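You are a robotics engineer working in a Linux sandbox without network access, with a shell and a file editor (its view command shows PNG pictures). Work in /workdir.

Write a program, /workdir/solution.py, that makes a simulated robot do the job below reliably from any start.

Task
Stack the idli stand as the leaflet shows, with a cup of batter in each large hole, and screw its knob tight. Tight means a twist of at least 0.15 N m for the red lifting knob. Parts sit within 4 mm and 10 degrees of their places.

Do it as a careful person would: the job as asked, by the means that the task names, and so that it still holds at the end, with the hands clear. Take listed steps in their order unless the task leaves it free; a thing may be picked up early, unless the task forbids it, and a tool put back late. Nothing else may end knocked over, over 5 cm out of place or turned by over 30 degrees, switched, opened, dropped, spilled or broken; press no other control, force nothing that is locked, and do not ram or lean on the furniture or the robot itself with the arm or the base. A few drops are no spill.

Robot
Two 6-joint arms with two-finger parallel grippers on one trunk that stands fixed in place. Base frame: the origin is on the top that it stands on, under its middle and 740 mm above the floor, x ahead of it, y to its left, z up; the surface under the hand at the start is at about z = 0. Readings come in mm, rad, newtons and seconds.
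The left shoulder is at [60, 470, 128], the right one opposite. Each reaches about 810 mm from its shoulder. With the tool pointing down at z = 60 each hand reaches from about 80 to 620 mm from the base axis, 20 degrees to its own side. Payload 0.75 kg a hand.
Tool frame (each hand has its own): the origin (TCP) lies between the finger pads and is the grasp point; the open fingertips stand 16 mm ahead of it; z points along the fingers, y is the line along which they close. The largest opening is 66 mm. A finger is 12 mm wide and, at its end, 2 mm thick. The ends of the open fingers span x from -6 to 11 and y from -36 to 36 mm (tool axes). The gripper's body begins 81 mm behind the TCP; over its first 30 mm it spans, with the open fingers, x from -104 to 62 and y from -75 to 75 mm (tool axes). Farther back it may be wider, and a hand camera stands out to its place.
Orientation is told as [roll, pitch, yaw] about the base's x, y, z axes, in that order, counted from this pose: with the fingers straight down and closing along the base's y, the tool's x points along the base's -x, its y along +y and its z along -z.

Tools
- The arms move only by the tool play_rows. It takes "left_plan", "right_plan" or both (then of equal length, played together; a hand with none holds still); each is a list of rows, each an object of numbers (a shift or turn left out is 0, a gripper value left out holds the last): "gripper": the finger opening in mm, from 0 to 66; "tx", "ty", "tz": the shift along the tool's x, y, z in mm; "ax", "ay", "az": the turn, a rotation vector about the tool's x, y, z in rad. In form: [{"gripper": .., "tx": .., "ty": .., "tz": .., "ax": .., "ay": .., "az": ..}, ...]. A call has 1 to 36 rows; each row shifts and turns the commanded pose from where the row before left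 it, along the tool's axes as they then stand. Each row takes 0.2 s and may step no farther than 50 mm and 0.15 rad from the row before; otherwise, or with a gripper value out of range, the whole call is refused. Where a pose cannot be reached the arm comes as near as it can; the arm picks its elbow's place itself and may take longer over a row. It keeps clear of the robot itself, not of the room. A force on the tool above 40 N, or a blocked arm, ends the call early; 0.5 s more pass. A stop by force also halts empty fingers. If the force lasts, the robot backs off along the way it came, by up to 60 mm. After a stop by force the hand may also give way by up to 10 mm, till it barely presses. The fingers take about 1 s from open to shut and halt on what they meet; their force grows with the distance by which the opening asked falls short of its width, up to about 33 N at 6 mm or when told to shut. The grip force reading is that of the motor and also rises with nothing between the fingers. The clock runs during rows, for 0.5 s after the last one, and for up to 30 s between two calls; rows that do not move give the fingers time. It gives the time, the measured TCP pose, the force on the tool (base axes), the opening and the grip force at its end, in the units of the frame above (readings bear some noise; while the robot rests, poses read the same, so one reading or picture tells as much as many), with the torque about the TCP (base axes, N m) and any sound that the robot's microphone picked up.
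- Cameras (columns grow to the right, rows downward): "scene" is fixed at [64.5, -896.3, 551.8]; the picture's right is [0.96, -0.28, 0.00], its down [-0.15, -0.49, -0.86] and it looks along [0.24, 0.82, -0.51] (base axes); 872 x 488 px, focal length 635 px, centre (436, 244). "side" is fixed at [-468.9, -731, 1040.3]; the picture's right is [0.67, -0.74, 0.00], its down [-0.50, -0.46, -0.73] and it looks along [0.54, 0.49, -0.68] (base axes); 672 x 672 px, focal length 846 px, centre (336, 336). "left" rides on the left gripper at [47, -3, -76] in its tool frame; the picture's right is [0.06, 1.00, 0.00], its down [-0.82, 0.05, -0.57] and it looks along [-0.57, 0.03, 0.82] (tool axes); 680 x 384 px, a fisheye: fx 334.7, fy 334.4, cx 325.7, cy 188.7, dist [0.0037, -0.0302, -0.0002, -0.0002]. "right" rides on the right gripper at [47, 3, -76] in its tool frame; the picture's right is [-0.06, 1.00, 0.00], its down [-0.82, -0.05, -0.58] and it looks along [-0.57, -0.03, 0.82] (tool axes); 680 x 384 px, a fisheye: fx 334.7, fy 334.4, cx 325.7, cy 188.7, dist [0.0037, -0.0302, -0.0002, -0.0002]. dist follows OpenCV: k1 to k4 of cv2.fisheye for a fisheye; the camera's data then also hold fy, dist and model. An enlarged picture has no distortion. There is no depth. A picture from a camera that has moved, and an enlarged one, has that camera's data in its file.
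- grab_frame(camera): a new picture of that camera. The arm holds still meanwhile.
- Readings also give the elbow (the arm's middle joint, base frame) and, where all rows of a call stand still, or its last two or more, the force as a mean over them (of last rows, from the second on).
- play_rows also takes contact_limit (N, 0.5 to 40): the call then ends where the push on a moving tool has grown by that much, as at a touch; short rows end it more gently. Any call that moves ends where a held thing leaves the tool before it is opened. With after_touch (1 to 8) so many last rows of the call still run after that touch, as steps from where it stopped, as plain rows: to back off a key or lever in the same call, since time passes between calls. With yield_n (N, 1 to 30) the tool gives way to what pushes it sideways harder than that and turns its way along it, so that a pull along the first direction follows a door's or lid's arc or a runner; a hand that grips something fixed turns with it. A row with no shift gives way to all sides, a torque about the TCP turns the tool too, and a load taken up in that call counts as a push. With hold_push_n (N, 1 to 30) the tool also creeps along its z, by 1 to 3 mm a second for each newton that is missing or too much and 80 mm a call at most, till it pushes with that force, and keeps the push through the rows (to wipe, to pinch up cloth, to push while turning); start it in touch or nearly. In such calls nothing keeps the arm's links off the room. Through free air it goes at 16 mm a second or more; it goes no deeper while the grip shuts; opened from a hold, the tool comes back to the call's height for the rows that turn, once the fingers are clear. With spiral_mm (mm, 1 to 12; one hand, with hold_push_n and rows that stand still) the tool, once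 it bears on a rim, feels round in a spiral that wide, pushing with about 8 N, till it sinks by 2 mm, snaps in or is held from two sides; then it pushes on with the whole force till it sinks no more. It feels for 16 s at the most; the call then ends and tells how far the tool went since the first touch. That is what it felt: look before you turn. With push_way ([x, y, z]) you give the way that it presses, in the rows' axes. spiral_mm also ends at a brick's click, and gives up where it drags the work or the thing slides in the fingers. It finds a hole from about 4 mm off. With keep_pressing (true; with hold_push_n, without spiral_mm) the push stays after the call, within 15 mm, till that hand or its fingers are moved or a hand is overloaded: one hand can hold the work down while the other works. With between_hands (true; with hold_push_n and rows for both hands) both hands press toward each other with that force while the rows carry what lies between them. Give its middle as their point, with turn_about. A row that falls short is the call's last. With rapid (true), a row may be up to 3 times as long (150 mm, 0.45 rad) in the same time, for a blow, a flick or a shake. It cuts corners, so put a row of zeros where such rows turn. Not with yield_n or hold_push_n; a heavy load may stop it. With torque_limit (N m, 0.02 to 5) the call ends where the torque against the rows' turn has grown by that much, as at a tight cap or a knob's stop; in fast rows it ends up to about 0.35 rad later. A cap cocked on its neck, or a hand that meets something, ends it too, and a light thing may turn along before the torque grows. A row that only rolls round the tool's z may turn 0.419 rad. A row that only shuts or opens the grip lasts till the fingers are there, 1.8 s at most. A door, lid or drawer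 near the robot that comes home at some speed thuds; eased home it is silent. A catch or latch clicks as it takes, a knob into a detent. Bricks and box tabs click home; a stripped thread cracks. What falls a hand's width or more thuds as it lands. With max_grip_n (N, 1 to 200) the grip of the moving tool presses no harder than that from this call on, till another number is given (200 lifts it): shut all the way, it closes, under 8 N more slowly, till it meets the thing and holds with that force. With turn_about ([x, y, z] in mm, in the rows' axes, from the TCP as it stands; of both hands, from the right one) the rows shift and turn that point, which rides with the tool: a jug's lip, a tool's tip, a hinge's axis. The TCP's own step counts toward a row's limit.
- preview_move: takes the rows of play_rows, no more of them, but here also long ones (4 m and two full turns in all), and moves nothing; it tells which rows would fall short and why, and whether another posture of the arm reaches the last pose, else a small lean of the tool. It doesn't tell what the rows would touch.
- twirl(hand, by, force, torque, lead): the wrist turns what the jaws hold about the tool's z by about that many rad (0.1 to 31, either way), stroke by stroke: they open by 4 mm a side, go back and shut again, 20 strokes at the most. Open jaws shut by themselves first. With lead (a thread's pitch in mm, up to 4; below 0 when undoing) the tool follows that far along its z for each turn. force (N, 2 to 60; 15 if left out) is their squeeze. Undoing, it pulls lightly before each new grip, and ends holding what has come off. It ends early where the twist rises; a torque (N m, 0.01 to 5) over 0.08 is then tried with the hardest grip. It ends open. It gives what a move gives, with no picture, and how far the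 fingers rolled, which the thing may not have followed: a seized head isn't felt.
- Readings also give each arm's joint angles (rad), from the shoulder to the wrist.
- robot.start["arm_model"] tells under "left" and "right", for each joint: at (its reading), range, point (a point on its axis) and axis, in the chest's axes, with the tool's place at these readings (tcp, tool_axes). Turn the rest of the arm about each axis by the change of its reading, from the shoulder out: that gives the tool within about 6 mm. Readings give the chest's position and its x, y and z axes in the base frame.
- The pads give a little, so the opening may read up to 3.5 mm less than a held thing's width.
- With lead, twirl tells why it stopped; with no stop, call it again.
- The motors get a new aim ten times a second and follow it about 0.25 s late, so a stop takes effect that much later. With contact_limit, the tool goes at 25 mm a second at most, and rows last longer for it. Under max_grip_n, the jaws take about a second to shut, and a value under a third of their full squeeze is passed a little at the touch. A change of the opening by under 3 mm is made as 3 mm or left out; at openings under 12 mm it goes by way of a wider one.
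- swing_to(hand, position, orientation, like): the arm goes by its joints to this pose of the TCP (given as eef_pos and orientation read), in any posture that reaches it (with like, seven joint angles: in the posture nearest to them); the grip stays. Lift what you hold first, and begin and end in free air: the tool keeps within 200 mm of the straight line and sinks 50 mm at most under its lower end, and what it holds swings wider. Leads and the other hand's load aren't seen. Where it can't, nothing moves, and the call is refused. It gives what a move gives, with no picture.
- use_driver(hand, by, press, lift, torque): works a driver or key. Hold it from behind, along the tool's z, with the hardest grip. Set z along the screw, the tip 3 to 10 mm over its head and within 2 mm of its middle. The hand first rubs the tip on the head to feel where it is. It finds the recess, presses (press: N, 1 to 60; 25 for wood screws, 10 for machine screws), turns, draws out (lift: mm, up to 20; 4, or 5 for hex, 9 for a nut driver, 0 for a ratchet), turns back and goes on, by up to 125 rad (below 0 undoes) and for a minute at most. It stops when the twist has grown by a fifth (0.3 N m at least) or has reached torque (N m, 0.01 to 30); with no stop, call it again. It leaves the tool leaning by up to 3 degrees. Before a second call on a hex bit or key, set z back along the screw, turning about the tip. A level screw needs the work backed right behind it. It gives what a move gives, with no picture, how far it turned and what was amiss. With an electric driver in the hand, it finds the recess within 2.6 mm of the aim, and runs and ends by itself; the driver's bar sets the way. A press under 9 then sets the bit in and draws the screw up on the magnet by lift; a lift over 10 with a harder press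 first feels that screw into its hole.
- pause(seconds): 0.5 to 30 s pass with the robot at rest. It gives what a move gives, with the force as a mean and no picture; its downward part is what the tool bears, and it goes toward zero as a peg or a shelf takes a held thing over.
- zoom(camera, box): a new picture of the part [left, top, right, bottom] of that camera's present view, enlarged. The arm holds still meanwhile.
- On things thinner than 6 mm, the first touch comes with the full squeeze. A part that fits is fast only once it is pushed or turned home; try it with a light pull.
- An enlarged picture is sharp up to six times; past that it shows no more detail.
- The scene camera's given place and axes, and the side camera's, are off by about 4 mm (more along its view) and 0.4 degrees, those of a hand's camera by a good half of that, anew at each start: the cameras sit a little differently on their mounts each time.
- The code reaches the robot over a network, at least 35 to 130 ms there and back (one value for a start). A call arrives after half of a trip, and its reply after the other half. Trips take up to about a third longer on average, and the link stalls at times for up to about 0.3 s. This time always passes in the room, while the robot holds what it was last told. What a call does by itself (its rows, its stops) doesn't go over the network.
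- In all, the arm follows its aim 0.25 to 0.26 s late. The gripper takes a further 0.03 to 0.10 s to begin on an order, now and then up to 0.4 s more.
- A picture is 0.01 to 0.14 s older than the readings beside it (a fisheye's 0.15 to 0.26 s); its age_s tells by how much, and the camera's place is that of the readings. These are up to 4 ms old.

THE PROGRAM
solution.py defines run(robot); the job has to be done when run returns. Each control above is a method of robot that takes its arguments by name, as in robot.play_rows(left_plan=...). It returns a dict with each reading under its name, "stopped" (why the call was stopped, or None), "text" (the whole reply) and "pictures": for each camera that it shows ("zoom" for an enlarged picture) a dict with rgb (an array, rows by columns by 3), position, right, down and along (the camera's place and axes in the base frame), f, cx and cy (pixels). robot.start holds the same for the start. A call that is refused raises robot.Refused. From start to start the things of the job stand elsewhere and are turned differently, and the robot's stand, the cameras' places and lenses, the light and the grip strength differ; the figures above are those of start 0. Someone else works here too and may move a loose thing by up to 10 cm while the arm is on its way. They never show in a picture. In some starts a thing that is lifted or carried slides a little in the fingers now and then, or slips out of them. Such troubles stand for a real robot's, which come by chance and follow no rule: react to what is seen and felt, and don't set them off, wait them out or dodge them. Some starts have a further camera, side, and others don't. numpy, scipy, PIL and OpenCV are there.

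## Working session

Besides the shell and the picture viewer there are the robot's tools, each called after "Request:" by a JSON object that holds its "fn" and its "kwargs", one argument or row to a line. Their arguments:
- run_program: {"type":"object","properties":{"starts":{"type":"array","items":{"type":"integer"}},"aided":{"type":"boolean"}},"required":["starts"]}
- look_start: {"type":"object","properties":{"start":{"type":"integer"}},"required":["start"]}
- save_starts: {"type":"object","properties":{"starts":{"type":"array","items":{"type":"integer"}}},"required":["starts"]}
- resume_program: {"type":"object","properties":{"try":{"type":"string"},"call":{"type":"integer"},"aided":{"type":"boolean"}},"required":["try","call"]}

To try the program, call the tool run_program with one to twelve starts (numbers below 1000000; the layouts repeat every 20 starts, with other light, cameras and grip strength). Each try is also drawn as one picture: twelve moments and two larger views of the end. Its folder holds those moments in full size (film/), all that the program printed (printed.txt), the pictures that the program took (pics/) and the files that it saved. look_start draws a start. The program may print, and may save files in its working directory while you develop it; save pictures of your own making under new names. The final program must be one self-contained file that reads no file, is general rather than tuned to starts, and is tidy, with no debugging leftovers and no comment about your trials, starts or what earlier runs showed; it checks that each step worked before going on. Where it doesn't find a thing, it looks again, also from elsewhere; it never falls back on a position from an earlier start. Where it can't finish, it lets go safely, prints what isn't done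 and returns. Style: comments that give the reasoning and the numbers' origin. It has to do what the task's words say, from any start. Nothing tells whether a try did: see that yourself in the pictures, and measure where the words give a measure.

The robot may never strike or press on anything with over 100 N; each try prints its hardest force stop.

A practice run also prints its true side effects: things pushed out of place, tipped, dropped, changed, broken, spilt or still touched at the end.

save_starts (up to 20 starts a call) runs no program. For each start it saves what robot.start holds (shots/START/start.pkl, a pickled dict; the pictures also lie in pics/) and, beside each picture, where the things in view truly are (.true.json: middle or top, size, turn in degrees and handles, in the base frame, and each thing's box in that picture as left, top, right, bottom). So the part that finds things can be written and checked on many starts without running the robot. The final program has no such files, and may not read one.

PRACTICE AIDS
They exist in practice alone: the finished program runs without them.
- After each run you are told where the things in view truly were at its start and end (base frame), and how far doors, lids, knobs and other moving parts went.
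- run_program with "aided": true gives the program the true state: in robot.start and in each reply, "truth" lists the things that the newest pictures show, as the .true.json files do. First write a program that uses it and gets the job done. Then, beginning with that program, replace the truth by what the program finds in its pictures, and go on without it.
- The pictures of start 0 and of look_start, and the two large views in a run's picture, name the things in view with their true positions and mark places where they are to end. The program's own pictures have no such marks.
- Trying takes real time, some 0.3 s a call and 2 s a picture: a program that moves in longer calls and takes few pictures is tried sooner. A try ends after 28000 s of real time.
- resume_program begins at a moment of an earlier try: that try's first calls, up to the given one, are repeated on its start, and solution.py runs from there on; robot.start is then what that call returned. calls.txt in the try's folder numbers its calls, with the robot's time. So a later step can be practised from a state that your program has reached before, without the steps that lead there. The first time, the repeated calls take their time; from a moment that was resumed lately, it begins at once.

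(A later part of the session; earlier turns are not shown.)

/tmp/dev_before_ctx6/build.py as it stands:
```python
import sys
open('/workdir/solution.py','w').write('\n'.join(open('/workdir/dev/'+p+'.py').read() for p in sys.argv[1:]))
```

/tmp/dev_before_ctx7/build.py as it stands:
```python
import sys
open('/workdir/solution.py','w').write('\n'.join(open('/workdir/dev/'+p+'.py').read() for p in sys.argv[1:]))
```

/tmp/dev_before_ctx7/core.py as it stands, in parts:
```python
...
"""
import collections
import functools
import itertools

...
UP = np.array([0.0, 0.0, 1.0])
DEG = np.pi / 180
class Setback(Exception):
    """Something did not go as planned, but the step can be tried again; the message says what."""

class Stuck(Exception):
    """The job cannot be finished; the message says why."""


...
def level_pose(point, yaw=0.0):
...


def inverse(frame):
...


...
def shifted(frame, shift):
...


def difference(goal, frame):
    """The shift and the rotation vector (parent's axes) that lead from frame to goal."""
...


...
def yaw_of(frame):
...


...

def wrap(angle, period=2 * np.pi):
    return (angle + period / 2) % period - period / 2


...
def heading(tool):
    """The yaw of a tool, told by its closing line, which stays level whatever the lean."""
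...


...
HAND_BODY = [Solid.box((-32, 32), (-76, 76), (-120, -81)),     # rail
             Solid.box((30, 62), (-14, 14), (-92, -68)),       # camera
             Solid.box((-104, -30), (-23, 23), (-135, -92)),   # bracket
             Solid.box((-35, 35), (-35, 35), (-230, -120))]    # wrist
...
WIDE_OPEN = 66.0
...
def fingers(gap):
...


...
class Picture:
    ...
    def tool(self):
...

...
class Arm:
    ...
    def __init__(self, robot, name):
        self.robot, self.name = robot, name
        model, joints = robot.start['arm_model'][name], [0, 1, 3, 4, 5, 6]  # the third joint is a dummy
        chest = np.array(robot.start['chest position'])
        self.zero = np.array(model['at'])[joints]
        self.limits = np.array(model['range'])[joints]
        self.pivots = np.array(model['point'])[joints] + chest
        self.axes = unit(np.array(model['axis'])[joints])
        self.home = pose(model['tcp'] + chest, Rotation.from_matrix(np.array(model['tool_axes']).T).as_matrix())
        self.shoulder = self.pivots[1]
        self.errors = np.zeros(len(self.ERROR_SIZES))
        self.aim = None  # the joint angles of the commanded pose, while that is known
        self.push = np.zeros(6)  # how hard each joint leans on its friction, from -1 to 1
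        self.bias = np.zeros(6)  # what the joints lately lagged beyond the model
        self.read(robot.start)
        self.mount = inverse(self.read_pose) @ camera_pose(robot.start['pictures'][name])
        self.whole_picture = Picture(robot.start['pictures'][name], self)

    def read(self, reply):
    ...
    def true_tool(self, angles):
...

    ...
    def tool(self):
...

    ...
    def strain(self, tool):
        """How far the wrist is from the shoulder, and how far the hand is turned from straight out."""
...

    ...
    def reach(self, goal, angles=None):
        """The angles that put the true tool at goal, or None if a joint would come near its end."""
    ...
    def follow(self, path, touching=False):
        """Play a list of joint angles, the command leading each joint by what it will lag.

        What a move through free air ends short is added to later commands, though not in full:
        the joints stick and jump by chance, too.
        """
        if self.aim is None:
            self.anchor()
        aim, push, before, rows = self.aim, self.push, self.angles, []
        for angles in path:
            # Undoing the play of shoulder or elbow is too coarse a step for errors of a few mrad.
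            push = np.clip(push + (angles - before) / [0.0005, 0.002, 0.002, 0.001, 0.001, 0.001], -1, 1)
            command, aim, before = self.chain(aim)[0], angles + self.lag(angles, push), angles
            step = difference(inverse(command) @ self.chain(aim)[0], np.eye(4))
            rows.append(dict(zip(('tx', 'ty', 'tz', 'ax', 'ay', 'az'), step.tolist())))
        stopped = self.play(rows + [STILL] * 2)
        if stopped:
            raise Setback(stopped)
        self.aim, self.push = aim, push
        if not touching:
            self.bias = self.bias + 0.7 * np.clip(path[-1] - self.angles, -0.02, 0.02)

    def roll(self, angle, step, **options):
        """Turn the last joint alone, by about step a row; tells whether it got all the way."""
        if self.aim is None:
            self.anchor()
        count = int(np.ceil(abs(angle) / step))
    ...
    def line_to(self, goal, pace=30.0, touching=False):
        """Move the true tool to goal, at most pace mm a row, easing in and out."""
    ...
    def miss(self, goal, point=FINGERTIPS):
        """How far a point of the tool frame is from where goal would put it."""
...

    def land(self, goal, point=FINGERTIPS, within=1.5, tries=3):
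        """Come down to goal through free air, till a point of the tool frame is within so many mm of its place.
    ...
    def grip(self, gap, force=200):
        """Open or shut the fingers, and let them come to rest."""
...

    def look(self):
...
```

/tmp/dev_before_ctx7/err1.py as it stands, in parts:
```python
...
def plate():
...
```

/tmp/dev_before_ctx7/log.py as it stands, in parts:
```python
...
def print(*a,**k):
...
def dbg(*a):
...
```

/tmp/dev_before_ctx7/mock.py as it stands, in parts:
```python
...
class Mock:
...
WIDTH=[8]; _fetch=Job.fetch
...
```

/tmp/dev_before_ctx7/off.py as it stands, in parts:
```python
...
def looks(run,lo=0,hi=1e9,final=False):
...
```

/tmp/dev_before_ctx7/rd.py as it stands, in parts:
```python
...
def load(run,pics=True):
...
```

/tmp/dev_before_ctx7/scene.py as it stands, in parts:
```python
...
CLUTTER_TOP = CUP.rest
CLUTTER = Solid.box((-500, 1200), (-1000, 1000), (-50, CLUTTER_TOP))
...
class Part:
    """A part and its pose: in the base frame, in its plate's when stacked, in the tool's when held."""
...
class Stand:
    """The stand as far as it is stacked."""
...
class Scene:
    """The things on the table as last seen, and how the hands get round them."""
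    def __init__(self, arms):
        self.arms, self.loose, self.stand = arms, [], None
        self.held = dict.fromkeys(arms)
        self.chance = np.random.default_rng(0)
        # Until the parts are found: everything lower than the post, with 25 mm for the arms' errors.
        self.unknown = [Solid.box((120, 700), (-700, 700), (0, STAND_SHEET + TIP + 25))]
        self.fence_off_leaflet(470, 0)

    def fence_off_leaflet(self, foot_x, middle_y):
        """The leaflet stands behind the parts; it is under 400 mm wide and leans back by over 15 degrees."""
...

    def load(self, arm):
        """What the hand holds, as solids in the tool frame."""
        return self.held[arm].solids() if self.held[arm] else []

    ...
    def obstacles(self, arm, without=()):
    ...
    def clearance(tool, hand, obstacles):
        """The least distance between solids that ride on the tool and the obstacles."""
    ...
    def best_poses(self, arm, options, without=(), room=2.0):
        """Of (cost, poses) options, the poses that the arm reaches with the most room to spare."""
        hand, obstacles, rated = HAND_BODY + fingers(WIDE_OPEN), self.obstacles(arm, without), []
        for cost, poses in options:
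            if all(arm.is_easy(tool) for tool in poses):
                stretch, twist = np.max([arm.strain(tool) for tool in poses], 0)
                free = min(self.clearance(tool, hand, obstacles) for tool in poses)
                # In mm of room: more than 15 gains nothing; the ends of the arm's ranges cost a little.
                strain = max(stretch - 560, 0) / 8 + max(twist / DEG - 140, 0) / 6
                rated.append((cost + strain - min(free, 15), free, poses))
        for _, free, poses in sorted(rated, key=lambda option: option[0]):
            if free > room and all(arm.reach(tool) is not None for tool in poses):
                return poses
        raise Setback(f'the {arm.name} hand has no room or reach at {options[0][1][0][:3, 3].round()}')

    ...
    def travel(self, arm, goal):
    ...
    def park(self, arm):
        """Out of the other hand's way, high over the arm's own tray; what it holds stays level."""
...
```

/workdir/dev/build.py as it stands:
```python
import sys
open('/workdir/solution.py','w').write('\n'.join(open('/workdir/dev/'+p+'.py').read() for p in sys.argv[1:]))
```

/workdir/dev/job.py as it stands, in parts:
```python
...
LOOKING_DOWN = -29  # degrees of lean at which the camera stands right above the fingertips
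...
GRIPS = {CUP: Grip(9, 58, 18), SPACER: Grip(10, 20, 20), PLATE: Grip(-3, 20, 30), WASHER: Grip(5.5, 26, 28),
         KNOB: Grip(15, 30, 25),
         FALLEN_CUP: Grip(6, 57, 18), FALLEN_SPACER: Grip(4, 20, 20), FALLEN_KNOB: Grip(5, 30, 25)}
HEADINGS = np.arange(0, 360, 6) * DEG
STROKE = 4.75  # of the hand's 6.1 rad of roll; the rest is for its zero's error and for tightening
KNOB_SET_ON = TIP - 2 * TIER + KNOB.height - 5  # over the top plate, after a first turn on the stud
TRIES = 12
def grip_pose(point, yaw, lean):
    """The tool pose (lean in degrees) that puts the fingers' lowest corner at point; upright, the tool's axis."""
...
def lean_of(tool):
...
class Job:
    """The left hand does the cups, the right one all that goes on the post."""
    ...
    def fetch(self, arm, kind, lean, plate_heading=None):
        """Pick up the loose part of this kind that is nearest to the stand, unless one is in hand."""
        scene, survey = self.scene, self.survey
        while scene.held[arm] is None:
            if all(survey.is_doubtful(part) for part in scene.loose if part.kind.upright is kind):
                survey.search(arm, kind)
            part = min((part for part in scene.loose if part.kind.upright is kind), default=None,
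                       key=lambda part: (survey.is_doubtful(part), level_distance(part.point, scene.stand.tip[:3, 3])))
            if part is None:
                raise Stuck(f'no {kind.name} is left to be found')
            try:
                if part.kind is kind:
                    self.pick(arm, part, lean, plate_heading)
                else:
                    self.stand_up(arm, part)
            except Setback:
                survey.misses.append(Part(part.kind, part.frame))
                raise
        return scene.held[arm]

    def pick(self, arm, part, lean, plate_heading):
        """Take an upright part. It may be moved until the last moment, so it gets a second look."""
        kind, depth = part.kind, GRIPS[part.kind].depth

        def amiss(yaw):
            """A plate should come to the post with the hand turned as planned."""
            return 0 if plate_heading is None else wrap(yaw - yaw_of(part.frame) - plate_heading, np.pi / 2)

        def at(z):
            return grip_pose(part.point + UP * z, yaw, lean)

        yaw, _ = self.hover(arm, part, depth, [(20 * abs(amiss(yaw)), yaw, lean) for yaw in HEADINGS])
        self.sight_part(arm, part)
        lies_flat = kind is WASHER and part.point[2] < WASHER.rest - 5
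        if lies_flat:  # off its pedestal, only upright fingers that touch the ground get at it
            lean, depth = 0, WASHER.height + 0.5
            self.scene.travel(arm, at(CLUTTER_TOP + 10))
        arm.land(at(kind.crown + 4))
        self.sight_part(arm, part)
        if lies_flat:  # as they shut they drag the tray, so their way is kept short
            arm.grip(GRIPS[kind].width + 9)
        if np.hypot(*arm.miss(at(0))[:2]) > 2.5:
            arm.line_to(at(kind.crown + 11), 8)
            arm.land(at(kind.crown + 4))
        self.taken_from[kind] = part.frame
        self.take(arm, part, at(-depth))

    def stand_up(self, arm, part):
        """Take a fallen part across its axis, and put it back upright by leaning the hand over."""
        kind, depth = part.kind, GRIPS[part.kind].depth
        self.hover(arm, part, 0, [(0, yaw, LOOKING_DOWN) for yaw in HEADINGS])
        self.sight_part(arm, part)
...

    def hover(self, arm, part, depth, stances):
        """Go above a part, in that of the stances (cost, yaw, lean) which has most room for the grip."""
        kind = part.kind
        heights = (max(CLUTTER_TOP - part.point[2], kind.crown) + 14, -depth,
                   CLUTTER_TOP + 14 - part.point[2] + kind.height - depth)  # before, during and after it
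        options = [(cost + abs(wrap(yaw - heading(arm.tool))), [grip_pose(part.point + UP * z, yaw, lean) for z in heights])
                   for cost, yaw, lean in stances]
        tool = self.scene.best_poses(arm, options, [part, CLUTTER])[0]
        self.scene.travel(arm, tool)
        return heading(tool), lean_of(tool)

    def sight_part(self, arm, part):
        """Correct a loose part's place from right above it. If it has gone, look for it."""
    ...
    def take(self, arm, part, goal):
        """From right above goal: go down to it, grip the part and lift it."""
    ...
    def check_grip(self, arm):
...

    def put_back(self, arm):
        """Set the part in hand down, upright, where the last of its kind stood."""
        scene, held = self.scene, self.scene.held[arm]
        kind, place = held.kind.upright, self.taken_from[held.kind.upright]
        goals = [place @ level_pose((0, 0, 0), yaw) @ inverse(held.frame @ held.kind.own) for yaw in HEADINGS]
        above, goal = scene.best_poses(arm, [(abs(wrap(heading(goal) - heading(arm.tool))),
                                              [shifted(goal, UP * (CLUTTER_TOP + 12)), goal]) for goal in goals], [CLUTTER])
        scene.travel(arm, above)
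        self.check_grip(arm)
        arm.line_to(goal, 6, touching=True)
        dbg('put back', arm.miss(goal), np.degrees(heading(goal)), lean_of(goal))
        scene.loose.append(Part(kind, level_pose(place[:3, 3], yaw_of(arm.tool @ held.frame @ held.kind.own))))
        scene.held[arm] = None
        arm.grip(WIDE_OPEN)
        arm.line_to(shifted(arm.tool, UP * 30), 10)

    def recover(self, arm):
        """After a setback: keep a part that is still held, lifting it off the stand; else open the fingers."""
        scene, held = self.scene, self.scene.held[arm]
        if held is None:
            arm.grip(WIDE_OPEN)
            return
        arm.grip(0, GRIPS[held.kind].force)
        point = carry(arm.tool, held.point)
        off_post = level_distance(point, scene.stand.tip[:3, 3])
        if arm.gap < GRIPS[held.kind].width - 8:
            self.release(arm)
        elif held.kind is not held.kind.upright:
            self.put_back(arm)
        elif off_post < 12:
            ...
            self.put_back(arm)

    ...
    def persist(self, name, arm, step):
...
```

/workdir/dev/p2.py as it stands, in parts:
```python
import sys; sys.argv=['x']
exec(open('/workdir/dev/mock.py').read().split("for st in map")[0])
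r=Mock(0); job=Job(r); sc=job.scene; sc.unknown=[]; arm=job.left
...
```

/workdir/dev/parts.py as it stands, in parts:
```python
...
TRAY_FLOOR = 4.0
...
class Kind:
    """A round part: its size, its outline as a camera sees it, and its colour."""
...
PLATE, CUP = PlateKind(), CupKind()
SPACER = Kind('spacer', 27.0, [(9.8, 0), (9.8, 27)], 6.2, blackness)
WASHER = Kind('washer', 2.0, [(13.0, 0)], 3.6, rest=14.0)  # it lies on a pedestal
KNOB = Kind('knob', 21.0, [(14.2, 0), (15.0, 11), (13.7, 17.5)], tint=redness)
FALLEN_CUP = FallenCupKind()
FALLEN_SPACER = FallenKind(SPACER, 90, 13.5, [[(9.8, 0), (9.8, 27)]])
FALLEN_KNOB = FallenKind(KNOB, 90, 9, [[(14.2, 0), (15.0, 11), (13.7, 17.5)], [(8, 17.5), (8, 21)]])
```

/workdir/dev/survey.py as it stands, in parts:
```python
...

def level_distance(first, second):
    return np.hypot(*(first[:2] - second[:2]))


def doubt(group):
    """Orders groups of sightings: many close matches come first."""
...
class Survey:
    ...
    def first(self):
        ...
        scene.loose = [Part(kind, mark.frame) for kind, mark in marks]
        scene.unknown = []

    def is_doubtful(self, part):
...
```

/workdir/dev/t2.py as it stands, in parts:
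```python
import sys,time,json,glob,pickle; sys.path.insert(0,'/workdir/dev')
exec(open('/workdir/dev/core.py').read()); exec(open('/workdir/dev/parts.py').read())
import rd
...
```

```bash
cd /workdir && python3 - <<'E'
import sys; sys.path.insert(0,'dev'); import rd,numpy as np
np.set_printoptions(suppress=True,linewidth=200,precision=2)
for n,t,o in rd.load('/workdir/runs/019_start32',False):
    if n=='note' and t=='follow' and 374<=o['n']<=381: print(o['n'],o['who'],'q0',o['q0'],'goal',o['goal'],'q',o['q'],o['tool'][:3,3])
    if n=='note' and t=='print' and 370<=o[0]<=385: print(o)
    if n!='note' and o['n']==377: print({k:v for k,v in o.items() if 'reach' in k or k=='right_elbow'})
E
```

```text
(371, "search spacer [ 256.123 -213.412   89.542] [('fallen spacer', [287.8, -172.4, 13.8], -132)]")
(371, 'Setback at spacer 2: the spacer is not in its place')
(373, 'THREAD spacer 174.0')
374 ['stand_up', 'hover', 'travel', 'line_to'] q0 [ 0.99 -0.07  1.64 -0.17  1.64 -1.13] goal [ 1.19  0.18  2.02 -0.62  1.   -1.26] q [ 1.19  0.18  2.02 -0.62  1.   -1.26] [ 281.39 -171.23   63.65]
(375, '  sight fallen spacer (np.float64(0.97), np.float64(0.97), True)')
(375, '  sight fallen spacer (np.float64(0.94), np.float64(0.94), True)')
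(375, 'fallen spacer seen [-0.6 -0.5  0.   0.3]')
376 ['stand_up', 'hover', 'travel', 'line_to'] q0 [ 1.19  0.18  2.02 -0.62  1.   -1.26] goal [ 1.17  0.29  1.8  -0.48  1.31 -0.93] q [ 1.17  0.28  1.8  -0.48  1.3  -0.93] [ 281.95 -171.28   78.84]
{'right_elbow': [77.0, -444.1, 431.9], 'right hand out of reach, approached as far as the arm can': "row 20 (row 20: the arm can't take that pose from this posture; short by 6.0 mm and 0.035 rad)"}
377 ['stand_up', 'hover', 'travel', 'line_to'] q0 [ 1.17  0.28  1.8  -0.48  1.3  -0.93] goal [ 0.97 -0.08  2.58  0.45 -0.26 -0.34] q [ 0.99 -0.09  2.48 -0.06  0.02  0.06] [ 261.2  -163.27   63.75]
(377, 'Setback at spacer 2: right hand out of reach, approached as far as the arm can')
(379, 'THREAD spacer 174.0')
381 ['stand_up', 'hover', 'travel', 'line_to'] q0 [ 0.99 -0.1   2.49 -0.01  0.02  0.01] goal [ 0.94  0.5   1.44 -0.06  1.69 -0.07] q [ 0.94  0.5   1.45 -0.06  1.69 -0.07] [ 289.85 -168.98   78.44]
(383, '  sight fallen spacer (np.float64(0.98), np.float64(0.98), True)')
(383, '  sight fallen spacer (np.float64(0.97), np.float64(0.97), True)')
(383, 'fallen spacer seen [  0.    0.3   0.  178.6]')
(384, 'stand up 47.679 -40.0')
```

```bash
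cd /workdir && cat > dev/u2.py <<'E'
exec(open('/workdir/dev/off.py').read())
exec(open('/workdir/dev/survey.py').read()); exec(open('/workdir/dev/job.py').read())
p=next(looks('019_start38',613,613)); arm=p.arm
sc=Scene([arm]); sc.unknown=[]; sc.stand=Stand(level_pose([220,2,24])); sc.stand.plate=level_pose([220,2,112]); sc.fence_off_leaflet(float(sys.argv[1]),float(sys.argv[2]))
part=Part(FALLEN_CUP,p.fits[-1]['base']); print(part.point,yaw_of(part.frame)/DEG)
hand=HAND_BODY+fingers(66); obs=sc.obstacles(arm,[CLUTTER])
for yaw,lean in [(yaw_of(part.frame),l) for l in(-15,-29,-40)]+[(yaw_of(part.frame)+np.pi,l+63) for l in(-15,-29,-40)]:
    for z in (45,-6):
        T=grip_pose(part.point+UP*z,yaw,lean); print(round(yaw/DEG),lean,z,np.array(arm.strain(T))*[1,57.3],arm.reach(T) is not None,[round(sc.clearance(T,hand,[o])) for o in obs])
E
python3 -c "
import json,glob
for f in glob.glob('/workdir/shots/18/pics/*scene.true.json'):
    for t in json.load(open(f))['things']:
        if 'cup' not in t['name']: print(t['name'],t['centre'])
"; python3 dev/u2.py 500 0
```

```text
idli stand base [404.0, -8.0, 82.0]
black spacer [233.0, -183.0, 18.0]
holed idli plate [410.0, -231.0, 13.0]
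black spacer [237.0, -238.0, 18.0]
holed idli plate [287.0, -427.0, 13.0]
[432.95 222.13  31.79] -32.023018975929745
-32 -15 45 [526.38   1.41] True [220, 142, 225, 362, 369, 380, 314, 615, -11]
-32 -15 -6 [513.41   1.41] True [220, 142, 225, 362, 369, 364, 314, 615, -24]
-32 -29 45 [567.18   1.29] True [227, 149, 232, 378, 385, 381, 338, 612, -38]
-32 -29 -6 [556.88   1.29] True [227, 149, 232, 378, 385, 365, 338, 612, -51]
-32 -40 45 [595.73   1.22] False [233, 155, 237, 390, 397, 382, 343, 611, -57]
-32 -40 -6 [587.92   1.22] False [233, 155, 237, 390, 397, 366, 343, 611, -70]
148 48 45 [611.03 178.84] False [236, 158, 240, 393, 400, 384, 344, 610, -60]
148 48 -6 [604.85 178.84] False [236, 158, 240, 393, 400, 367, 344, 610, -73]
148 34 45 [577.27 178.75] False [229, 151, 233, 381, 388, 382, 320, 612, -15]
148 34 -6 [567.77 178.75] False [229, 151, 233, 381, 388, 365, 320, 612, -28]
148 23 45 [547.29 178.66] False [223, 145, 227, 369, 376, 381, 294, 614, 21]
148 23 -6 [535.57 178.66] False [223, 145, 227, 369, 376, 365, 294, 614, 8]
```

```bash
cd /workdir && grep -h -c "" runs/01[579]_start*/printed.txt | head -0; grep "no longer" runs/01[579]_start*/printed.txt | cut -c1-160 | sort | uniq -c; python3 - <<'E'
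import sys,glob,re; sys.path.insert(0,'dev'); import rd,numpy as np
np.set_printoptions(suppress=True,linewidth=200,precision=2)
for run in sorted(glob.glob('/workdir/runs/01[79]_start*')):
    q=[]; big=[]
    for n,t,o in rd.load(run,False):
        if n=='note' and t=='follow': q.append((o['goal'][4],o['who'][-3]))
        if n=='note' and t=='print' and ' seen [' in o[1]:
            v=[float(x) for x in re.findall(r'-?\d+\.\d*',o[1].split('[')[1])]
            if np.hypot(v[0],v[1])>3: big.append((o[0],o[1]))
    print(run[-11:],[(round(a,2),b) for a,b in sorted(q)[:2]],big)
E
```

```text
      1 runs/015_start1/printed.txt:Setback at cup 1 of tier 3: the cup was no longer where it had been seen
      5 runs/015_start1/printed.txt:Setback at cup 4 of tier 3: the cup was no longer where it had been seen
      1 runs/015_start13/printed.txt:Setback at cup 3 of tier 2: the cup was no longer where it had been seen
      1 runs/015_start13/printed.txt:Setback at cup 4 of tier 3: the cup was no longer where it had been seen
      4 runs/015_start13/printed.txt:Setback at the washer: the washer was no longer where it had been seen
      1 runs/015_start14/printed.txt:Setback at spacer 1: the spacer was no longer where it had been seen
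      1 runs/015_start19/printed.txt:Setback at cup 1 of tier 3: the cup was no longer where it had been seen
      1 runs/015_start19/printed.txt:Setback at cup 4 of tier 1: the cup was no longer where it had been seen
      2 runs/015_start4/printed.txt:Setback at cup 4 of tier 1: the cup was no longer where it had been seen
      1 runs/017_start20/printed.txt:Setback at the plate of tier 2: the plate was no longer where it had been seen
      1 runs/017_start26/printed.txt:Setback at cup 3 of tier 3: the cup was no longer where it had been seen
      1 runs/017_start27/printed.txt:Setback at cup 1 of tier 1: the cup was no longer where it had been seen
      1 runs/017_start28/printed.txt:Setback at spacer 3: the spacer was no longer where it had been seen
      8 runs/017_start30/printed.txt:Setback at spacer 3: the spacer was no longer where it had been seen
      1 runs/017_start30/printed.txt:Setback at the plate of tier 2: the plate was no longer where it had been seen
      1 runs/019_start36/printed.txt:Setback at cup 3 of tier 2: the cup was no longer where it had been seen
      1 runs/019_start37/printed.txt:Setback at spacer 3: the spacer was no longer where it had been seen
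      2 runs/019_start38/printed.txt:Setback at cup 4 of tier 3: the fallen cup was no longer where it had been seen
017_start20 [(np.float64(0.58), 'thread'), (np.float64(0.58), 'put_cup')] []
017_start23 [(np.float64(0.49), 'thread'), (np.float64(0.51), 'fetch')] []
017_start25 [(np.float64(0.54), 'put_cup'), (np.float64(0.55), 'fetch')] [(466, 'knob seen [-2.2 -2.8  0.6]')]
017_start26 [(np.float64(0.64), 'put_cup'), (np.float64(0.64), 'thread')] []
017_start27 [(np.float64(0.53), 'put_cup'), (np.float64(0.54), 'put_cup')] []
017_start28 [(np.float64(0.47), 'thread'), (np.float64(0.49), 'put_cup')] []
017_start29 [(np.float64(0.45), 'put_cup'), (np.float64(0.46), 'put_cup')] []
017_start30 [(np.float64(0.59), 'put_cup'), (np.float64(0.61), 'put_cup')] []
019_start21 [(np.float64(0.5), 'pick'), (np.float64(0.51), 'stand_up')] [(490, 'cup seen [3.7 2.5 0.  0. ]')]
019_start22 [(np.float64(0.59), 'pick'), (np.float64(0.63), 'pick')] []
019_start31 [(np.float64(0.5), 'pick'), (np.float64(0.52), 'fetch')] []
019_start32 [(np.float64(-0.26), 'hover'), (np.float64(0.5), 'pick')] []
019_start35 [(np.float64(0.53), 'pick'), (np.float64(0.54), 'pick')] []
019_start36 [(np.float64(0.53), 'pick'), (np.float64(0.54), 'pick')] [(616, 'knob seen [-3.5 -2.8  0.   0. ]')]
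019_start37 [(np.float64(0.38), 'pick'), (np.float64(0.42), 'pick')] []
019_start38 [(np.float64(0.5), 'pick'), (np.float64(0.52), 'pick')] []
```

```bash
cd /workdir && cat dev/s2.py; python3 dev/s2.py 01 | cut -c1-220
```

```text
import sys; sys.path.insert(0,'/workdir/dev'); import rd,numpy as np,glob,os
np.set_printoptions(suppress=True,linewidth=200,precision=1)
for run in sorted(glob.glob('/workdir/runs/01[5-9]_*')+glob.glob('/workdir/runs/0[2-9]?_*')):
    if len(sys.argv)>1 and not os.path.basename(run).startswith(sys.argv[1]): continue
    if not os.path.exists(run+'/log.pkl'): continue
    L=[e for e in rd.load(run,False) if e[0]!='note']
    for i,(n,kw,o) in enumerate(L):
        if o.get('stopped') and 'left the tool' in o['stopped']:
            side='left' if 'left hand' in o['stopped'] else 'right'
            print(os.path.basename(run),o['stopped'][:40])
            for n2,kw2,o2 in L[i-3:i+3]:
                if side+'_eef_pos' in o2: print('   ',o2['n'],n2,len(kw2.get(side+'_plan',[])),round(o2['clock'],1),np.array(o2[side+'_eef_pos']),o2[side+'_finger_gap'],o2[side+'_grasp_force'],[ (k,v) for k,v in o2.items() if 'sound' in k or 'hear' in k])
015_start1 stopped in row 9 (left hand): the held t
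    170 play_rows 10 368.7 [243.3 291.8  41.6] 65.9 0.1 []
    171 play_rows 2 370.1 [242.8 291.8  41.1] 55.8 14.0 []
    172 play_rows 2 371.1 [242.8 291.8  41.1] 55.8 14.0 []
    173 play_rows 12 373.9 [242.4 292.9  83.8] 21.8 0.0 []
    174 play_rows 2 374.9 [242.6 292.7  83.9] 0.0 19.0 []
    175 play_rows 2 375.9 [242.6 292.7  83.9] 0.0 18.8 []
015_start13 stopped in row 10 (right hand): the held
    576 play_rows 7 1325.8 [198.4 -21.8 185.4] 23.3 17.5 []
    577 play_rows 7 1327.9 [199.3 -22.3 177.7] 23.3 17.1 []
    578 play_rows 12 1331.0 [200.9 -21.5 168.6] 7.6 23.8 []
    579 play_rows 2 1332.0 [200.9 -21.5 168.6] 7.6 23.5 []
    580 play_rows 2 1333.0 [201.  -21.5 168.6] 7.6 23.7 []
017_start20 stopped in row 1 (left hand): the held t
    114 play_rows 2 241.1 [235.1 193.1  40.7] 55.9 15.9 []
    115 play_rows 2 242.1 [235.1 193.   40.7] 55.9 16.1 []
    116 play_rows 12 245.2 [234.1 194.8  82.2] 52.6 0.1 []
    117 play_rows 22 246.1 [234.7 193.8  83.8] 32.2 0.2 []
    118 play_rows 2 247.2 [234.2 193.6  83.6] 0.0 0.0 []
    119 play_rows 2 248.2 [234.  194.4  83.4] 0.0 0.1 []
017_start26 stopped in row 8 (right hand): the held 
    211 play_rows 10 473.0 [ 421.5 -222.5   25.8] 65.8 0.2 []
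    212 play_rows 2 474.8 [ 421.7 -222.9   24.5] 18.3 33.1 []
    213 play_rows 2 475.8 [ 421.7 -222.9   24.5] 18.3 33.0 []
    214 play_rows 12 478.2 [ 421.5 -223.5   57.6] 0.0 25.0 []
    215 play_rows 2 479.2 [ 421.5 -223.5   57.6] 0.0 24.7 []
    216 play_rows 2 480.2 [ 421.5 -223.5   57.6] 0.0 25.0 []
017_start26 stopped in row 10 (left hand): the held 
    412 play_rows 10 947.0 [350.5 466.9  45.5] 66.1 0.0 []
    413 play_rows 2 948.4 [350.  466.8  45.1] 56.3 15.8 []
    414 play_rows 2 949.3 [350.  466.8  45.1] 56.3 16.1 []
    415 play_rows 12 952.4 [348.2 466.8  89. ] 31.6 0.1 []
    416 play_rows 2 953.5 [348.3 466.9  88.8] 0.0 0.0 []
    417 play_rows 2 954.5 [347.7 467.   88.9] 0.0 0.1 []
017_start30 stopped in row 24 (left hand): the held 
    289 play_rows 2 635.3 [249.5 353.4  39.3] 56.6 16.4 []
    290 play_rows 2 636.2 [249.5 353.4  39.3] 56.6 16.3 []
    291 play_rows 12 639.2 [247.4 354.5  81.5] 56.6 16.4 []
    292 play_rows 24 645.4 [285.4 321.  103.9] 23.8 0.0 []
    293 play_rows 2 646.3 [285.5 321.2 104. ] 0.0 14.8 []
    294 play_rows 2 647.3 [285.5 321.2 104. ] 0.0 15.1 []
019_start37 stopped in row 8 (left hand): the held t
    288 play_rows 10 635.8 [470.4 283.   40.6] 66.0 0.1 []
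    289 play_rows 2 637.2 [470.2 283.4  39.6] 56.6 16.1 []
    290 play_rows 2 638.2 [470.2 283.4  39.6] 56.6 15.6 []
    291 play_rows 12 640.6 [472.  282.   79.7] 31.5 0.1 []
    292 play_rows 2 641.6 [471.7 282.1  79.9] 8.1 0.1 []
    293 play_rows 2 642.6 [471.7 282.1  79.9] 0.0 25.9 []
```

```bash
cd /workdir && cp -r dev /tmp/dev_before_ctx8 && python3 - <<'E'
import re
def sub(f,a,b,n=1):
    s=open(f).read(); assert s.count(a)==n,(f,a,s.count(a)); open(f,'w').write(s.replace(a,b))
c='dev/core.py'
sub(c,'''class Stuck(Exception):''','''class Cramped(Setback):
    """The hand has no room or reach for any of the poses that would do."""


class Stuck(Exception):''')
sub(c,'''        self.pivots = np.array(model['point'])''','''        self.limits[4, 0] = 0.15  # through a straight wrist, the joints on both sides of it would flip
        self.pivots = np.array(model['point'])''')
sub(c,'''        self.aim, self.push = aim, push
        if not touching:
            self.bias = self.bias + 0.7 * np.clip(path[-1] - self.angles, -0.02, 0.02)
''','''        self.aim, self.push = aim, push
        if touching:
            return
        if self.miss(self.true_tool(path[-1]))[2] > 8:  # in free air it ends less than 6 mm high
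            self.aim = None
            raise Setback(f'something is in the way of the {self.name} hand')
        self.bias = self.bias + 0.7 * np.clip(path[-1] - self.angles, -0.02, 0.02)
''')
s='dev/scene.py'
sub(s,"raise Setback(f'the {arm.name} hand has no room or reach","raise Cramped(f'the {arm.name} hand has no room or reach")
sub(s,'''        except Setback:
            return None''','''        except Cramped:
            return None''')
j='dev/job.py'
src=open(j).read()
a=src.index("            try:\n                if part.kind is kind:"); b=src.index("    def hover(self")
src=src[:a]+'''            try:
                if part.kind is kind:
                    with contextlib.suppress(Cramped):
                        self.pick(arm, part, lean, plate_heading)
                if scene.held[arm] is None:
                    self.rescue(arm, part)
            except Setback:
                survey.misses.append(Part(part.kind, part.frame))
                raise
        return scene.held[arm]

    def pick(self, arm, part, lean, plate_heading):
        """Take an upright part. It may be moved until the last moment, so it gets a second look."""
        kind, depth = part.kind, GRIPS[part.kind].depth

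        def amiss(yaw):
            """A plate should come to the post with the hand turned as planned."""
            return 0 if plate_heading is None else wrap(yaw - yaw_of(part.frame) - plate_heading, np.pi / 2)

        def at(z):
            return grip_pose(part.point + UP * z, yaw, lean)

        yaw, _ = self.hover(arm, part, depth, [(20 * abs(amiss(yaw)), yaw, lean) for yaw in HEADINGS])
        self.sight_part(arm, part)
        lies_flat = kind is WASHER and part.point[2] < WASHER.rest - 5
        if lies_flat:  # off its pedestal, only nearly upright fingers that touch the ground get at it
            depth = WASHER.height + 0.5
            yaw, lean = self.hover(arm, part, depth, [(abs(lean), yaw, lean) for yaw in HEADINGS for lean in (0, -10, -20)])
        arm.land(at(kind.crown + 4))
        self.sight_part(arm, part)
        if lies_flat:  # as they shut they drag the tray, so their way is kept short
            arm.grip(GRIPS[kind].width + 9)
        if np.hypot(*arm.miss(at(0))[:2]) > 2.5:
            arm.line_to(at(kind.crown + 11), 8)
            arm.land(at(kind.crown + 4))
        self.taken_from[kind] = part.frame
        self.take(arm, part, at(-depth))

    def rescue(self, arm, part):
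        """Take a part that lies on its side, or in a tight spot, as room allows, and put it back on its tray."""
        kind, depth = part.kind, GRIPS[part.kind].depth
        self.hover(arm, part, 0, [(abs(lean - LOOKING_DOWN) / 3, yaw, lean) for yaw in HEADINGS for lean in LEANS[:4]])
        self.sight_part(arm, part)
        if kind is kind.upright:
            stances = [(abs(lean) / 10, yaw, lean) for yaw in HEADINGS for lean in LEANS[:-2]]
        else:  # across its axis, and best so that leaning the hand over sets it upright
            stances = [(60 * (not LEANS[0] <= lean + way * kind.tilt <= LEANS[-1]), yaw_of(part.frame) + turn, lean)
                       for way, turn in ((1, 0), (-1, np.pi)) for lean in LEANS]
        yaw, lean = self.hover(arm, part, depth, stances)
        dbg('rescue', np.degrees(yaw), lean)
        arm.land(grip_pose(part.point + UP * (kind.crown + 4), yaw, lean))
        self.take(arm, part, grip_pose(part.point - UP * depth, yaw, lean))
        self.put_back(arm)

'''+src[b:]
a=src.index("    def put_back(self"); b=src.index("    def recover(self")
src=src[:a]+'''    def put_back(self, arm):
        """Set the part in hand down on its tray: upright, or else lying so that the next grip can right it."""
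        scene, held, options = self.scene, self.scene.held[arm], []
        kind = held.kind.upright
        frame = held.frame @ held.kind.own
        if not LEANS[0] - 6 < lean_of(inverse(frame)) < LEANS[-1] + 6:
            kind, frame = held.kind, held.frame
        point = self.free_place(arm, kind) + UP * kind.height
        for yaw in HEADINGS:
            goal, next_grip = level_pose(point, yaw) @ inverse(frame), grip_pose(point, yaw, LEANS[0])
            options.append((abs(wrap(heading(goal) - heading(arm.tool))),
                            [shifted(goal, UP * (CLUTTER_TOP + 12)), goal] + [next_grip] * (kind is not kind.upright)))
        above, goal = scene.best_poses(arm, options, [CLUTTER])[:2]
        scene.travel(arm, above)
        self.check_grip(arm)
        arm.line_to(goal, 6, touching=True)
        dbg('put back', kind.name, arm.miss(goal), np.degrees(heading(goal)), lean_of(goal))
        scene.loose.append(Part(kind, level_pose(point, yaw_of(arm.tool @ frame))))
        scene.held[arm] = None
        arm.grip(WIDE_OPEN)
        arm.line_to(shifted(arm.tool, UP * 30), 10)

'''+src[b:]
open(j,'w').write(src)
sub(j,"HEADINGS = np.arange(0, 360, 6) * DEG\n","HEADINGS = np.arange(0, 360, 6) * DEG\nLEANS = (-40, LOOKING_DOWN, -15, 0, 23, 34, 50)  # past these the hand's body would come down to the trays\n")
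sub(c,"import collections\n","import collections\nimport contextlib\n")
E
grep -n "taken_from" dev/job.py
```

```text
39:        self.taken_from = {}    # for each kind, the pose at which one last stood when a hand went for it
98:        self.taken_from[kind] = part.frame
```

```bash
cd /workdir && python3 - <<'E'
def sub(f,a,b,n=1):
    s=open(f).read(); assert s.count(a)==n,(f,a,s.count(a)); open(f,'w').write(s.replace(a,b))
j='dev/job.py'; s='dev/scene.py'; v='dev/survey.py'
sub(j,"        self.taken_from = {}    # for each kind, the pose at which one last stood when a hand went for it\n","")
sub(j,"        self.taken_from[kind] = part.frame\n","")
src=open(j).read()
a=src.index("    def put_back(self"); b=src.index("    def recover(self")
src=src[:a]+'''    def put_back(self, arm):
        """Set the part in hand down on a tray: upright, or else lying so that the next grip can right it."""
        scene, held, options = self.scene, self.scene.held[arm], []
        kind, frame = held.kind.upright, held.frame @ held.kind.own
        if not LEANS[0] - 8 < lean_of(inverse(frame)) < LEANS[-1] + 8:
            kind, frame = held.kind, held.frame
        for place, yaw in itertools.product(scene.vacant_places(kind, arm.tool[:3, 3]), HEADINGS):
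            goal = level_pose(place + UP * kind.height, yaw) @ inverse(frame)
            next_grip = [grip_pose(place + UP * kind.height, yaw, LEANS[0])] * (kind is not kind.upright)
            options.append((np.linalg.norm(difference(goal, arm.tool) * [0.02, 0.02, 0, 0, 0, 1]),
                            [shifted(goal, UP * (CLUTTER_TOP + 12)), goal, *next_grip]))
        above, goal = scene.best_poses(arm, options, [CLUTTER])[:2]
        scene.travel(arm, above)
        self.check_grip(arm)
        arm.line_to(goal, 6, touching=True)
        dbg('put back', kind.name, arm.miss(goal), goal[:3, 3], np.degrees(heading(goal)), lean_of(goal))
        scene.loose.append(Part(kind, goal @ frame))
        scene.held[arm] = None
        arm.grip(WIDE_OPEN)
        arm.line_to(shifted(arm.tool, UP * 30), 10)

'''+src[b:]
open(j,'w').write(src)
sub(s,"        self.held = dict.fromkeys(arms)\n","        self.held = dict.fromkeys(arms)\n        self.laid_out = []  # the parts as they first stood on the trays\n")
sub(s,'''    def load(self, arm):''','''    def vacant_places(self, kind, near):
        """The three nearest points on the trays from which a part of about this size, or a larger one, has gone."""
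        places = [np.r_[gone.point[:2], TRAY_FLOOR] for gone in self.laid_out if gone.kind.radius > kind.radius - 6
                  and all(level_distance(gone.point, part.point) > kind.radius + part.kind.radius for part in self.loose)]
        return sorted(places, key=lambda place: level_distance(place, near))[:3]

    def load(self, arm):''')
sub(s,"has no room or reach at {options[0][1][0][:3, 3].round()}')","has no room or reach')")
sub(v,'''def level_distance(first, second):
    return np.hypot(*(first[:2] - second[:2]))


''','')
sub('dev/core.py','''def wrap(angle''','''def level_distance(first, second):
    return np.hypot(*(first[:2] - second[:2]))


def wrap(angle''')
sub(v,'''        scene.unknown = []
''','''        scene.laid_out = [Part(kind, mark.frame) for kind, mark in marks if kind is not WASHER]  # not on its pedestal
        scene.unknown = []
''')
sub('dev/mock.py',"sc.unknown=[];","sc.unknown=[]; sc.laid_out=[Part(p.kind,p.frame) for p in sc.loose if p.kind is not WASHER];")
E
cat > dev/mock2.py <<'E'
# dev only: rescue cases in the kinematic mock
import sys; ARGS=sys.argv[1:]; sys.argv=['x']
src=open('/workdir/dev/mock.py').read(); head,tail=src.split("for st in map(int,sys.argv[1:]):")
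exec(head)
def dbg(*a):
    if a[0] in('rescue','put back') and VERB: print('     ',*[np.round(x,0) if not isinstance(x,str) else x for x in a])
VERB=len(ARGS)>2
Kind.sight_resting=lambda s,p,g:g
_take=Job.take
def take(s,arm,part,goal): WIDTH[0]=GRIPS[part.kind].width-1.5; return _take(s,arm,part,goal)
Job.take=take
g=np.random.default_rng(int(ARGS[0])); ok=0
for case in range(int(ARGS[1])):
    r=Mock(int(g.integers(20))); job=Job(r); sc=job.scene
    for a in job.arms: sc.park(a)
    B=np.array([g.uniform(360,405),g.uniform(-50,50)])
    sc.stand=Stand(level_pose([220,0,24],.3)); sc.stand.plate=level_pose([220,0,g.choice([24,68,112])],.3); sc.unknown=[]; sc.fence_off_leaflet(B[0]+112,B[1])
    for k,ds in((CUP,[(x,y) for x in(-155,-50,55) for y in(190,282,374,466)]),(SPACER,[(-150,-158),(-150,-213),(-150,-268)]),(PLATE,[(24,-214),(-108,-404)]),(KNOB,[(66,-440)])):
        sc.laid_out+=[Part(k,level_pose([*(B+d),k.rest])) for d in ds]
    k=[FALLEN_CUP,FALLEN_CUP,CUP,FALLEN_SPACER,KNOB,FALLEN_KNOB][case%6]; arm=job.left if k.upright is CUP else job.right
    while 1:
        xy=np.array([g.uniform(200,480),g.uniform(60,480)*(1 if arm is job.left else -1)])
        if 88+k.radius+5<level_distance(xy,np.array([220,0]))<(170 if k is k.upright else 999): break
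    sc.loose=[Part(k,level_pose([*xy,k.rest],g.uniform(-3.14,3.14)))]
    job.survey.search=lambda *a:False
    t=time.time()
    try: job.persist('x',arm,lambda:job.fetch(arm,k.upright,0 if k.upright is KNOB else -29)); res='ok'; ok+=1
    except Stuck as e: res='STUCK'
    except AssertionError as e: res='ASSERT '+str(e)
    print(case,k.name,xy.round(),round(sc.stand.plate[2,3]),res,r.n,round(time.time()-t,1),flush=True)
print(ok)
E
timeout 550 python3 dev/mock2.py 1 24 | uniq -c | cut -c1-150
```

```text
      1 0 fallen cup [466. 191.] 68 ok 38 1.7
      1 1 fallen cup [208. 376.] 112 ok 23 0.9
      1 2 cup [327. 116.] 24 ok 10 0.2
      1 3 fallen spacer [ 279. -264.] 24 ok 24 1.0
      1 4 knob [ 278. -127.] 112 ok 10 0.2
      1 5 fallen knob [ 417. -317.] 68 ok 26 1.0
      1 6 fallen cup [217. 329.] 24 ok 24 0.9
      1 7 fallen cup [343. 275.] 68 ok 23 0.9
      1 8 cup [279. 150.] 24 ok 10 0.2
      1 9 fallen spacer [ 335. -436.] 112 ok 25 0.9
      1 10 knob [ 318. -104.] 68 ok 10 0.2
      1 11 fallen knob [ 321. -424.] 68 ok 25 1.0
      1 12 fallen cup [255. 478.] 112 ok 24 0.9
      1 13 fallen cup [414. 353.] 24 ok 24 0.9
      1 14 cup [303. 106.] 68 ok 10 0.2
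      1 15 fallen spacer [ 361. -468.] 24 ok 24 0.9
      1 16 knob [340. -92.] 112 ok 10 0.2
      1 17 fallen knob [ 420. -184.] 24 ok 26 1.1
      1 18 fallen cup [312. 184.] 68 ok 24 1.0
      1 19 fallen cup [310. 157.] 24 ok 24 1.0
      1 20 cup [341.  67.] 68 ok 10 0.2
      1 21 fallen spacer [ 324. -148.] 112 ok 38 1.8
      1 22 knob [ 334. -114.] 24 ok 10 0.2
      1 23 fallen knob [ 369. -422.] 68 ok 25 0.9
      1 24
```

```bash
cd /workdir && (timeout 560 python3 dev/mock2.py 2 180 > /tmp/m2.txt 2>&1 & timeout 560 python3 dev/mock2.py 3 180 > /tmp/m3.txt 2>&1; wait); for f in /tmp/m2.txt /tmp/m3.txt; do grep -v " ok " $f | uniq -c | cut -c1-170; done; cat /tmp/m2.txt /tmp/m3.txt | awk '/ ok /{print $(NF-1)}' | sort -n | uniq -c | tail -8
```

```text
      1 Setback at x: the right hand finds no clear way to [ 230. -122.   71.]
     12 Setback at x: the left hand has no room or reach
      1 61 fallen cup [440.  96.] 112 STUCK 39 3.0
     12 Setback at x: the right hand finds no clear way to [ 399. -219.   63.]
      1 81 fallen spacer [ 464. -235.] 24 STUCK 42 62.6
     12 Setback at x: the right hand has no room or reach
      1 87 fallen spacer [ 260. -117.] 112 STUCK 38 3.8
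      1 99 fallen spacer [ 455. -256.] 24 ASSERT [ 0.4  0.1  2.2  0.1  0.1 -0.1] 6 0.5
      1 117 fallen spacer [ 365. -167.] 68 ASSERT [ 0.8  0.1  2.3 -2.8  0.1  2.8] 12 0.9
      1 175
     12 Setback at x: the right hand has no room or reach
      1 39 fallen spacer [ 252. -115.] 24 STUCK 38 3.8
     12 Setback at x: the left hand has no room or reach
      1 55 fallen cup [459. 103.] 68 STUCK 39 2.8
     12 Setback at x: the right hand has no room or reach
      1 93 fallen spacer [ 471. -165.] 68 STUCK 39 2.9
     12 Setback at x: the left hand has no room or reach
      1 115 fallen cup [457. 237.] 112 STUCK 38 3.2
      1 176
      4 35
     10 36
      9 37
     14 38
      4 39
      1 40
      1 643
      1 647
```

```bash
cd /workdir && grep -B3 -h " 64[37] " /tmp/m2.txt /tmp/m3.txt | cut -c1-150; sed -n '/def fetch/,/def pick/p' dev/job.py
```

```text
2 cup [229. 145.] 68 ok 10 0.2
3 fallen spacer [ 314. -277.] 112 ok 25 1.0
Setback at x: the right hand finds no clear way to [ 230. -122.   71.]
4 knob [ 261. -102.] 112 ok 643 62.5
--
139 fallen cup [359. 244.] 112 ok 23 0.9
140 cup [221. 146.] 112 ok 10 0.2
141 fallen spacer [ 231. -290.] 24 ok 25 1.0
142 knob [ 249. -107.] 112 ok 647 55.9
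    def fetch(self, arm, kind, lean, plate_heading=None):
        """Pick up the loose part of this kind that is nearest to the stand, unless one is in hand."""
        scene, survey = self.scene, self.survey
        while scene.held[arm] is None:
            if all(survey.is_doubtful(part) for part in scene.loose if part.kind.upright is kind):
                survey.search(arm, kind)
            part = min((part for part in scene.loose if part.kind.upright is kind), default=None,
                       key=lambda part: (survey.is_doubtful(part), level_distance(part.point, scene.stand.tip[:3, 3])))
            if part is None:
                raise Stuck(f'no {kind.name} is left to be found')
            try:
                if part.kind is kind:
                    with contextlib.suppress(Cramped):
                        self.pick(arm, part, lean, plate_heading)
                if scene.held[arm] is None:
                    self.rescue(arm, part)
            except Setback:
                survey.misses.append(Part(part.kind, part.frame))
                raise
        return scene.held[arm]

    def pick(self, arm, part, lean, plate_heading):
```

```bash
cd /workdir && python3 - <<'E'
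def sub(f,a,b,n=1):
    s=open(f).read(); assert s.count(a)==n,(f,a,s.count(a)); open(f,'w').write(s.replace(a,b))
j='dev/job.py'
sub(j,'''        while scene.held[arm] is None:
            if all(''','''        for _ in range(4):  # a fallen part may have to be moved, then righted, then taken
            if scene.held[arm]:
                return scene.held[arm]
            if all(''')
sub(j,'''                raise
        return scene.held[arm]
''','''                raise
        raise Setback(f'the {kind.name} could not be taken as it is needed')
''')
sub(j,'''        for place, yaw in itertools.product(scene.vacant''','''        next_lean = LEANS[0] if kind is not kind.upright else 0 if kind is KNOB else LOOKING_DOWN
        for place, yaw in itertools.product(scene.vacant''')
sub(j,'''            next_grip = [grip_pose(place + UP * kind.height, yaw, LEANS[0])] * (kind is not kind.upright)
''','''            next_grip = grip_pose(place + UP * (kind.height - GRIPS[kind].depth), yaw, next_lean)
''')
sub(j,"goal, *next_grip]))","goal, next_grip]))")
E
cat > dev/final.py <<'E'
# builds the clean program: no log, no dbg lines
import sys,re
src='\n'.join(open('/workdir/dev/'+p+'.py').read() for p in 'core parts scene survey job'.split())
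out='\n'.join(l for l in src.split('\n') if not l.lstrip().startswith('dbg('))
assert 'dbg' not in out
compile(out,'s','exec')
open(sys.argv[1] if len(sys.argv)>1 else '/workdir/solution.py','w').write(out)
print(len(out.split('\n')),'lines; longest',max(map(len,out.split('\n'))))
E
(timeout 560 python3 dev/mock2.py 2 150 > /tmp/m2.txt 2>&1 & timeout 560 python3 dev/mock.py 3 5 6 7 8 9 > /tmp/m3.txt 2>&1; wait); grep -v " ok " /tmp/m2.txt | uniq -c | cut -c1-170; cat /tmp/m3.txt | cut -c1-200; python3 dev/final.py /tmp/fin.py; python3 -m pyflakes /tmp/fin.py 2>&1 | head
```

```text
     12 Setback at x: the left hand has no room or reach
      1 61 fallen cup [440.  96.] 112 STUCK 39 2.7
     12 Setback at x: the right hand finds no clear way to [ 399. -219.   63.]
      1 81 fallen spacer [ 464. -235.] 24 STUCK 42 59.1
     12 Setback at x: the right hand has no room or reach
      1 87 fallen spacer [ 260. -117.] 112 STUCK 38 3.6
      1 99 fallen spacer [ 455. -256.] 24 ASSERT [ 0.4  0.1  2.2  0.1  0.1 -0.1] 6 0.5
      1 117 fallen spacer [ 365. -167.] 68 ASSERT [ 0.8  0.1  2.3 -2.8  0.1  2.8] 12 0.9
      1 145
== start 3 SLOW left 6.0 3 [363. 193.  84.] [190. -41.  81.] 
SLOW left 7.0 3 [248. 370.  85.] [189. -41. 125.] 
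Done: the stand is stacked and its knob is tight.
   calls 417 pics 110 clock 1120 cpu 39
== start 5 SLOW left 5.7 3 [341. 179.  84.] [193. -42.  81.] 
SLOW left 4.8 3 [452. 265.  84.] [193. -43. 125.] 
Done: the stand is stacked and its knob is tight.
   calls 419 pics 110 clock 1121 cpu 36
== start 6 SLOW left 5.7 3 [358. 191.  84.] [189. -41.  81.] 
SLOW left 5.8 3 [245. 369.  85.] [189. -41. 125.] 
Done: the stand is stacked and its knob is tight.
   calls 417 pics 110 clock 1121 cpu 37
== start 7 SLOW left 3.2 4 [226. 184.  84.] [193. -43.  81.] 
SLOW left 5.0 3 [348. 266.  84.] [193. -43. 125.] 
Done: the stand is stacked and its knob is tight.
   calls 416 pics 110 clock 1109 cpu 33
== start 8 SLOW left 5.1 3 [342. 193.  84.] [192. -42.  81.] 
SLOW left 3.0 4 [453. 276.  84.] [193. -42. 125.] 
Done: the stand is stacked and its knob is tight.
   calls 422 pics 110 clock 1133 cpu 35
== start 9 SLOW left 5.6 3 [355. 182.  84.] [193. -42.  81.] 
SLOW left 4.7 4 [456. 277.  84.] [193. -43. 125.] 
Done: the stand is stacked and its knob is tight.
   calls 419 pics 110 clock 1122 cpu 36
2006 lines; longest 130
python3.13: No module named pyflakes
```

```bash
cd /workdir && python3 dev/build.py core parts scene survey job log && grep -c INJECT solution.py
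```

```text
0
```

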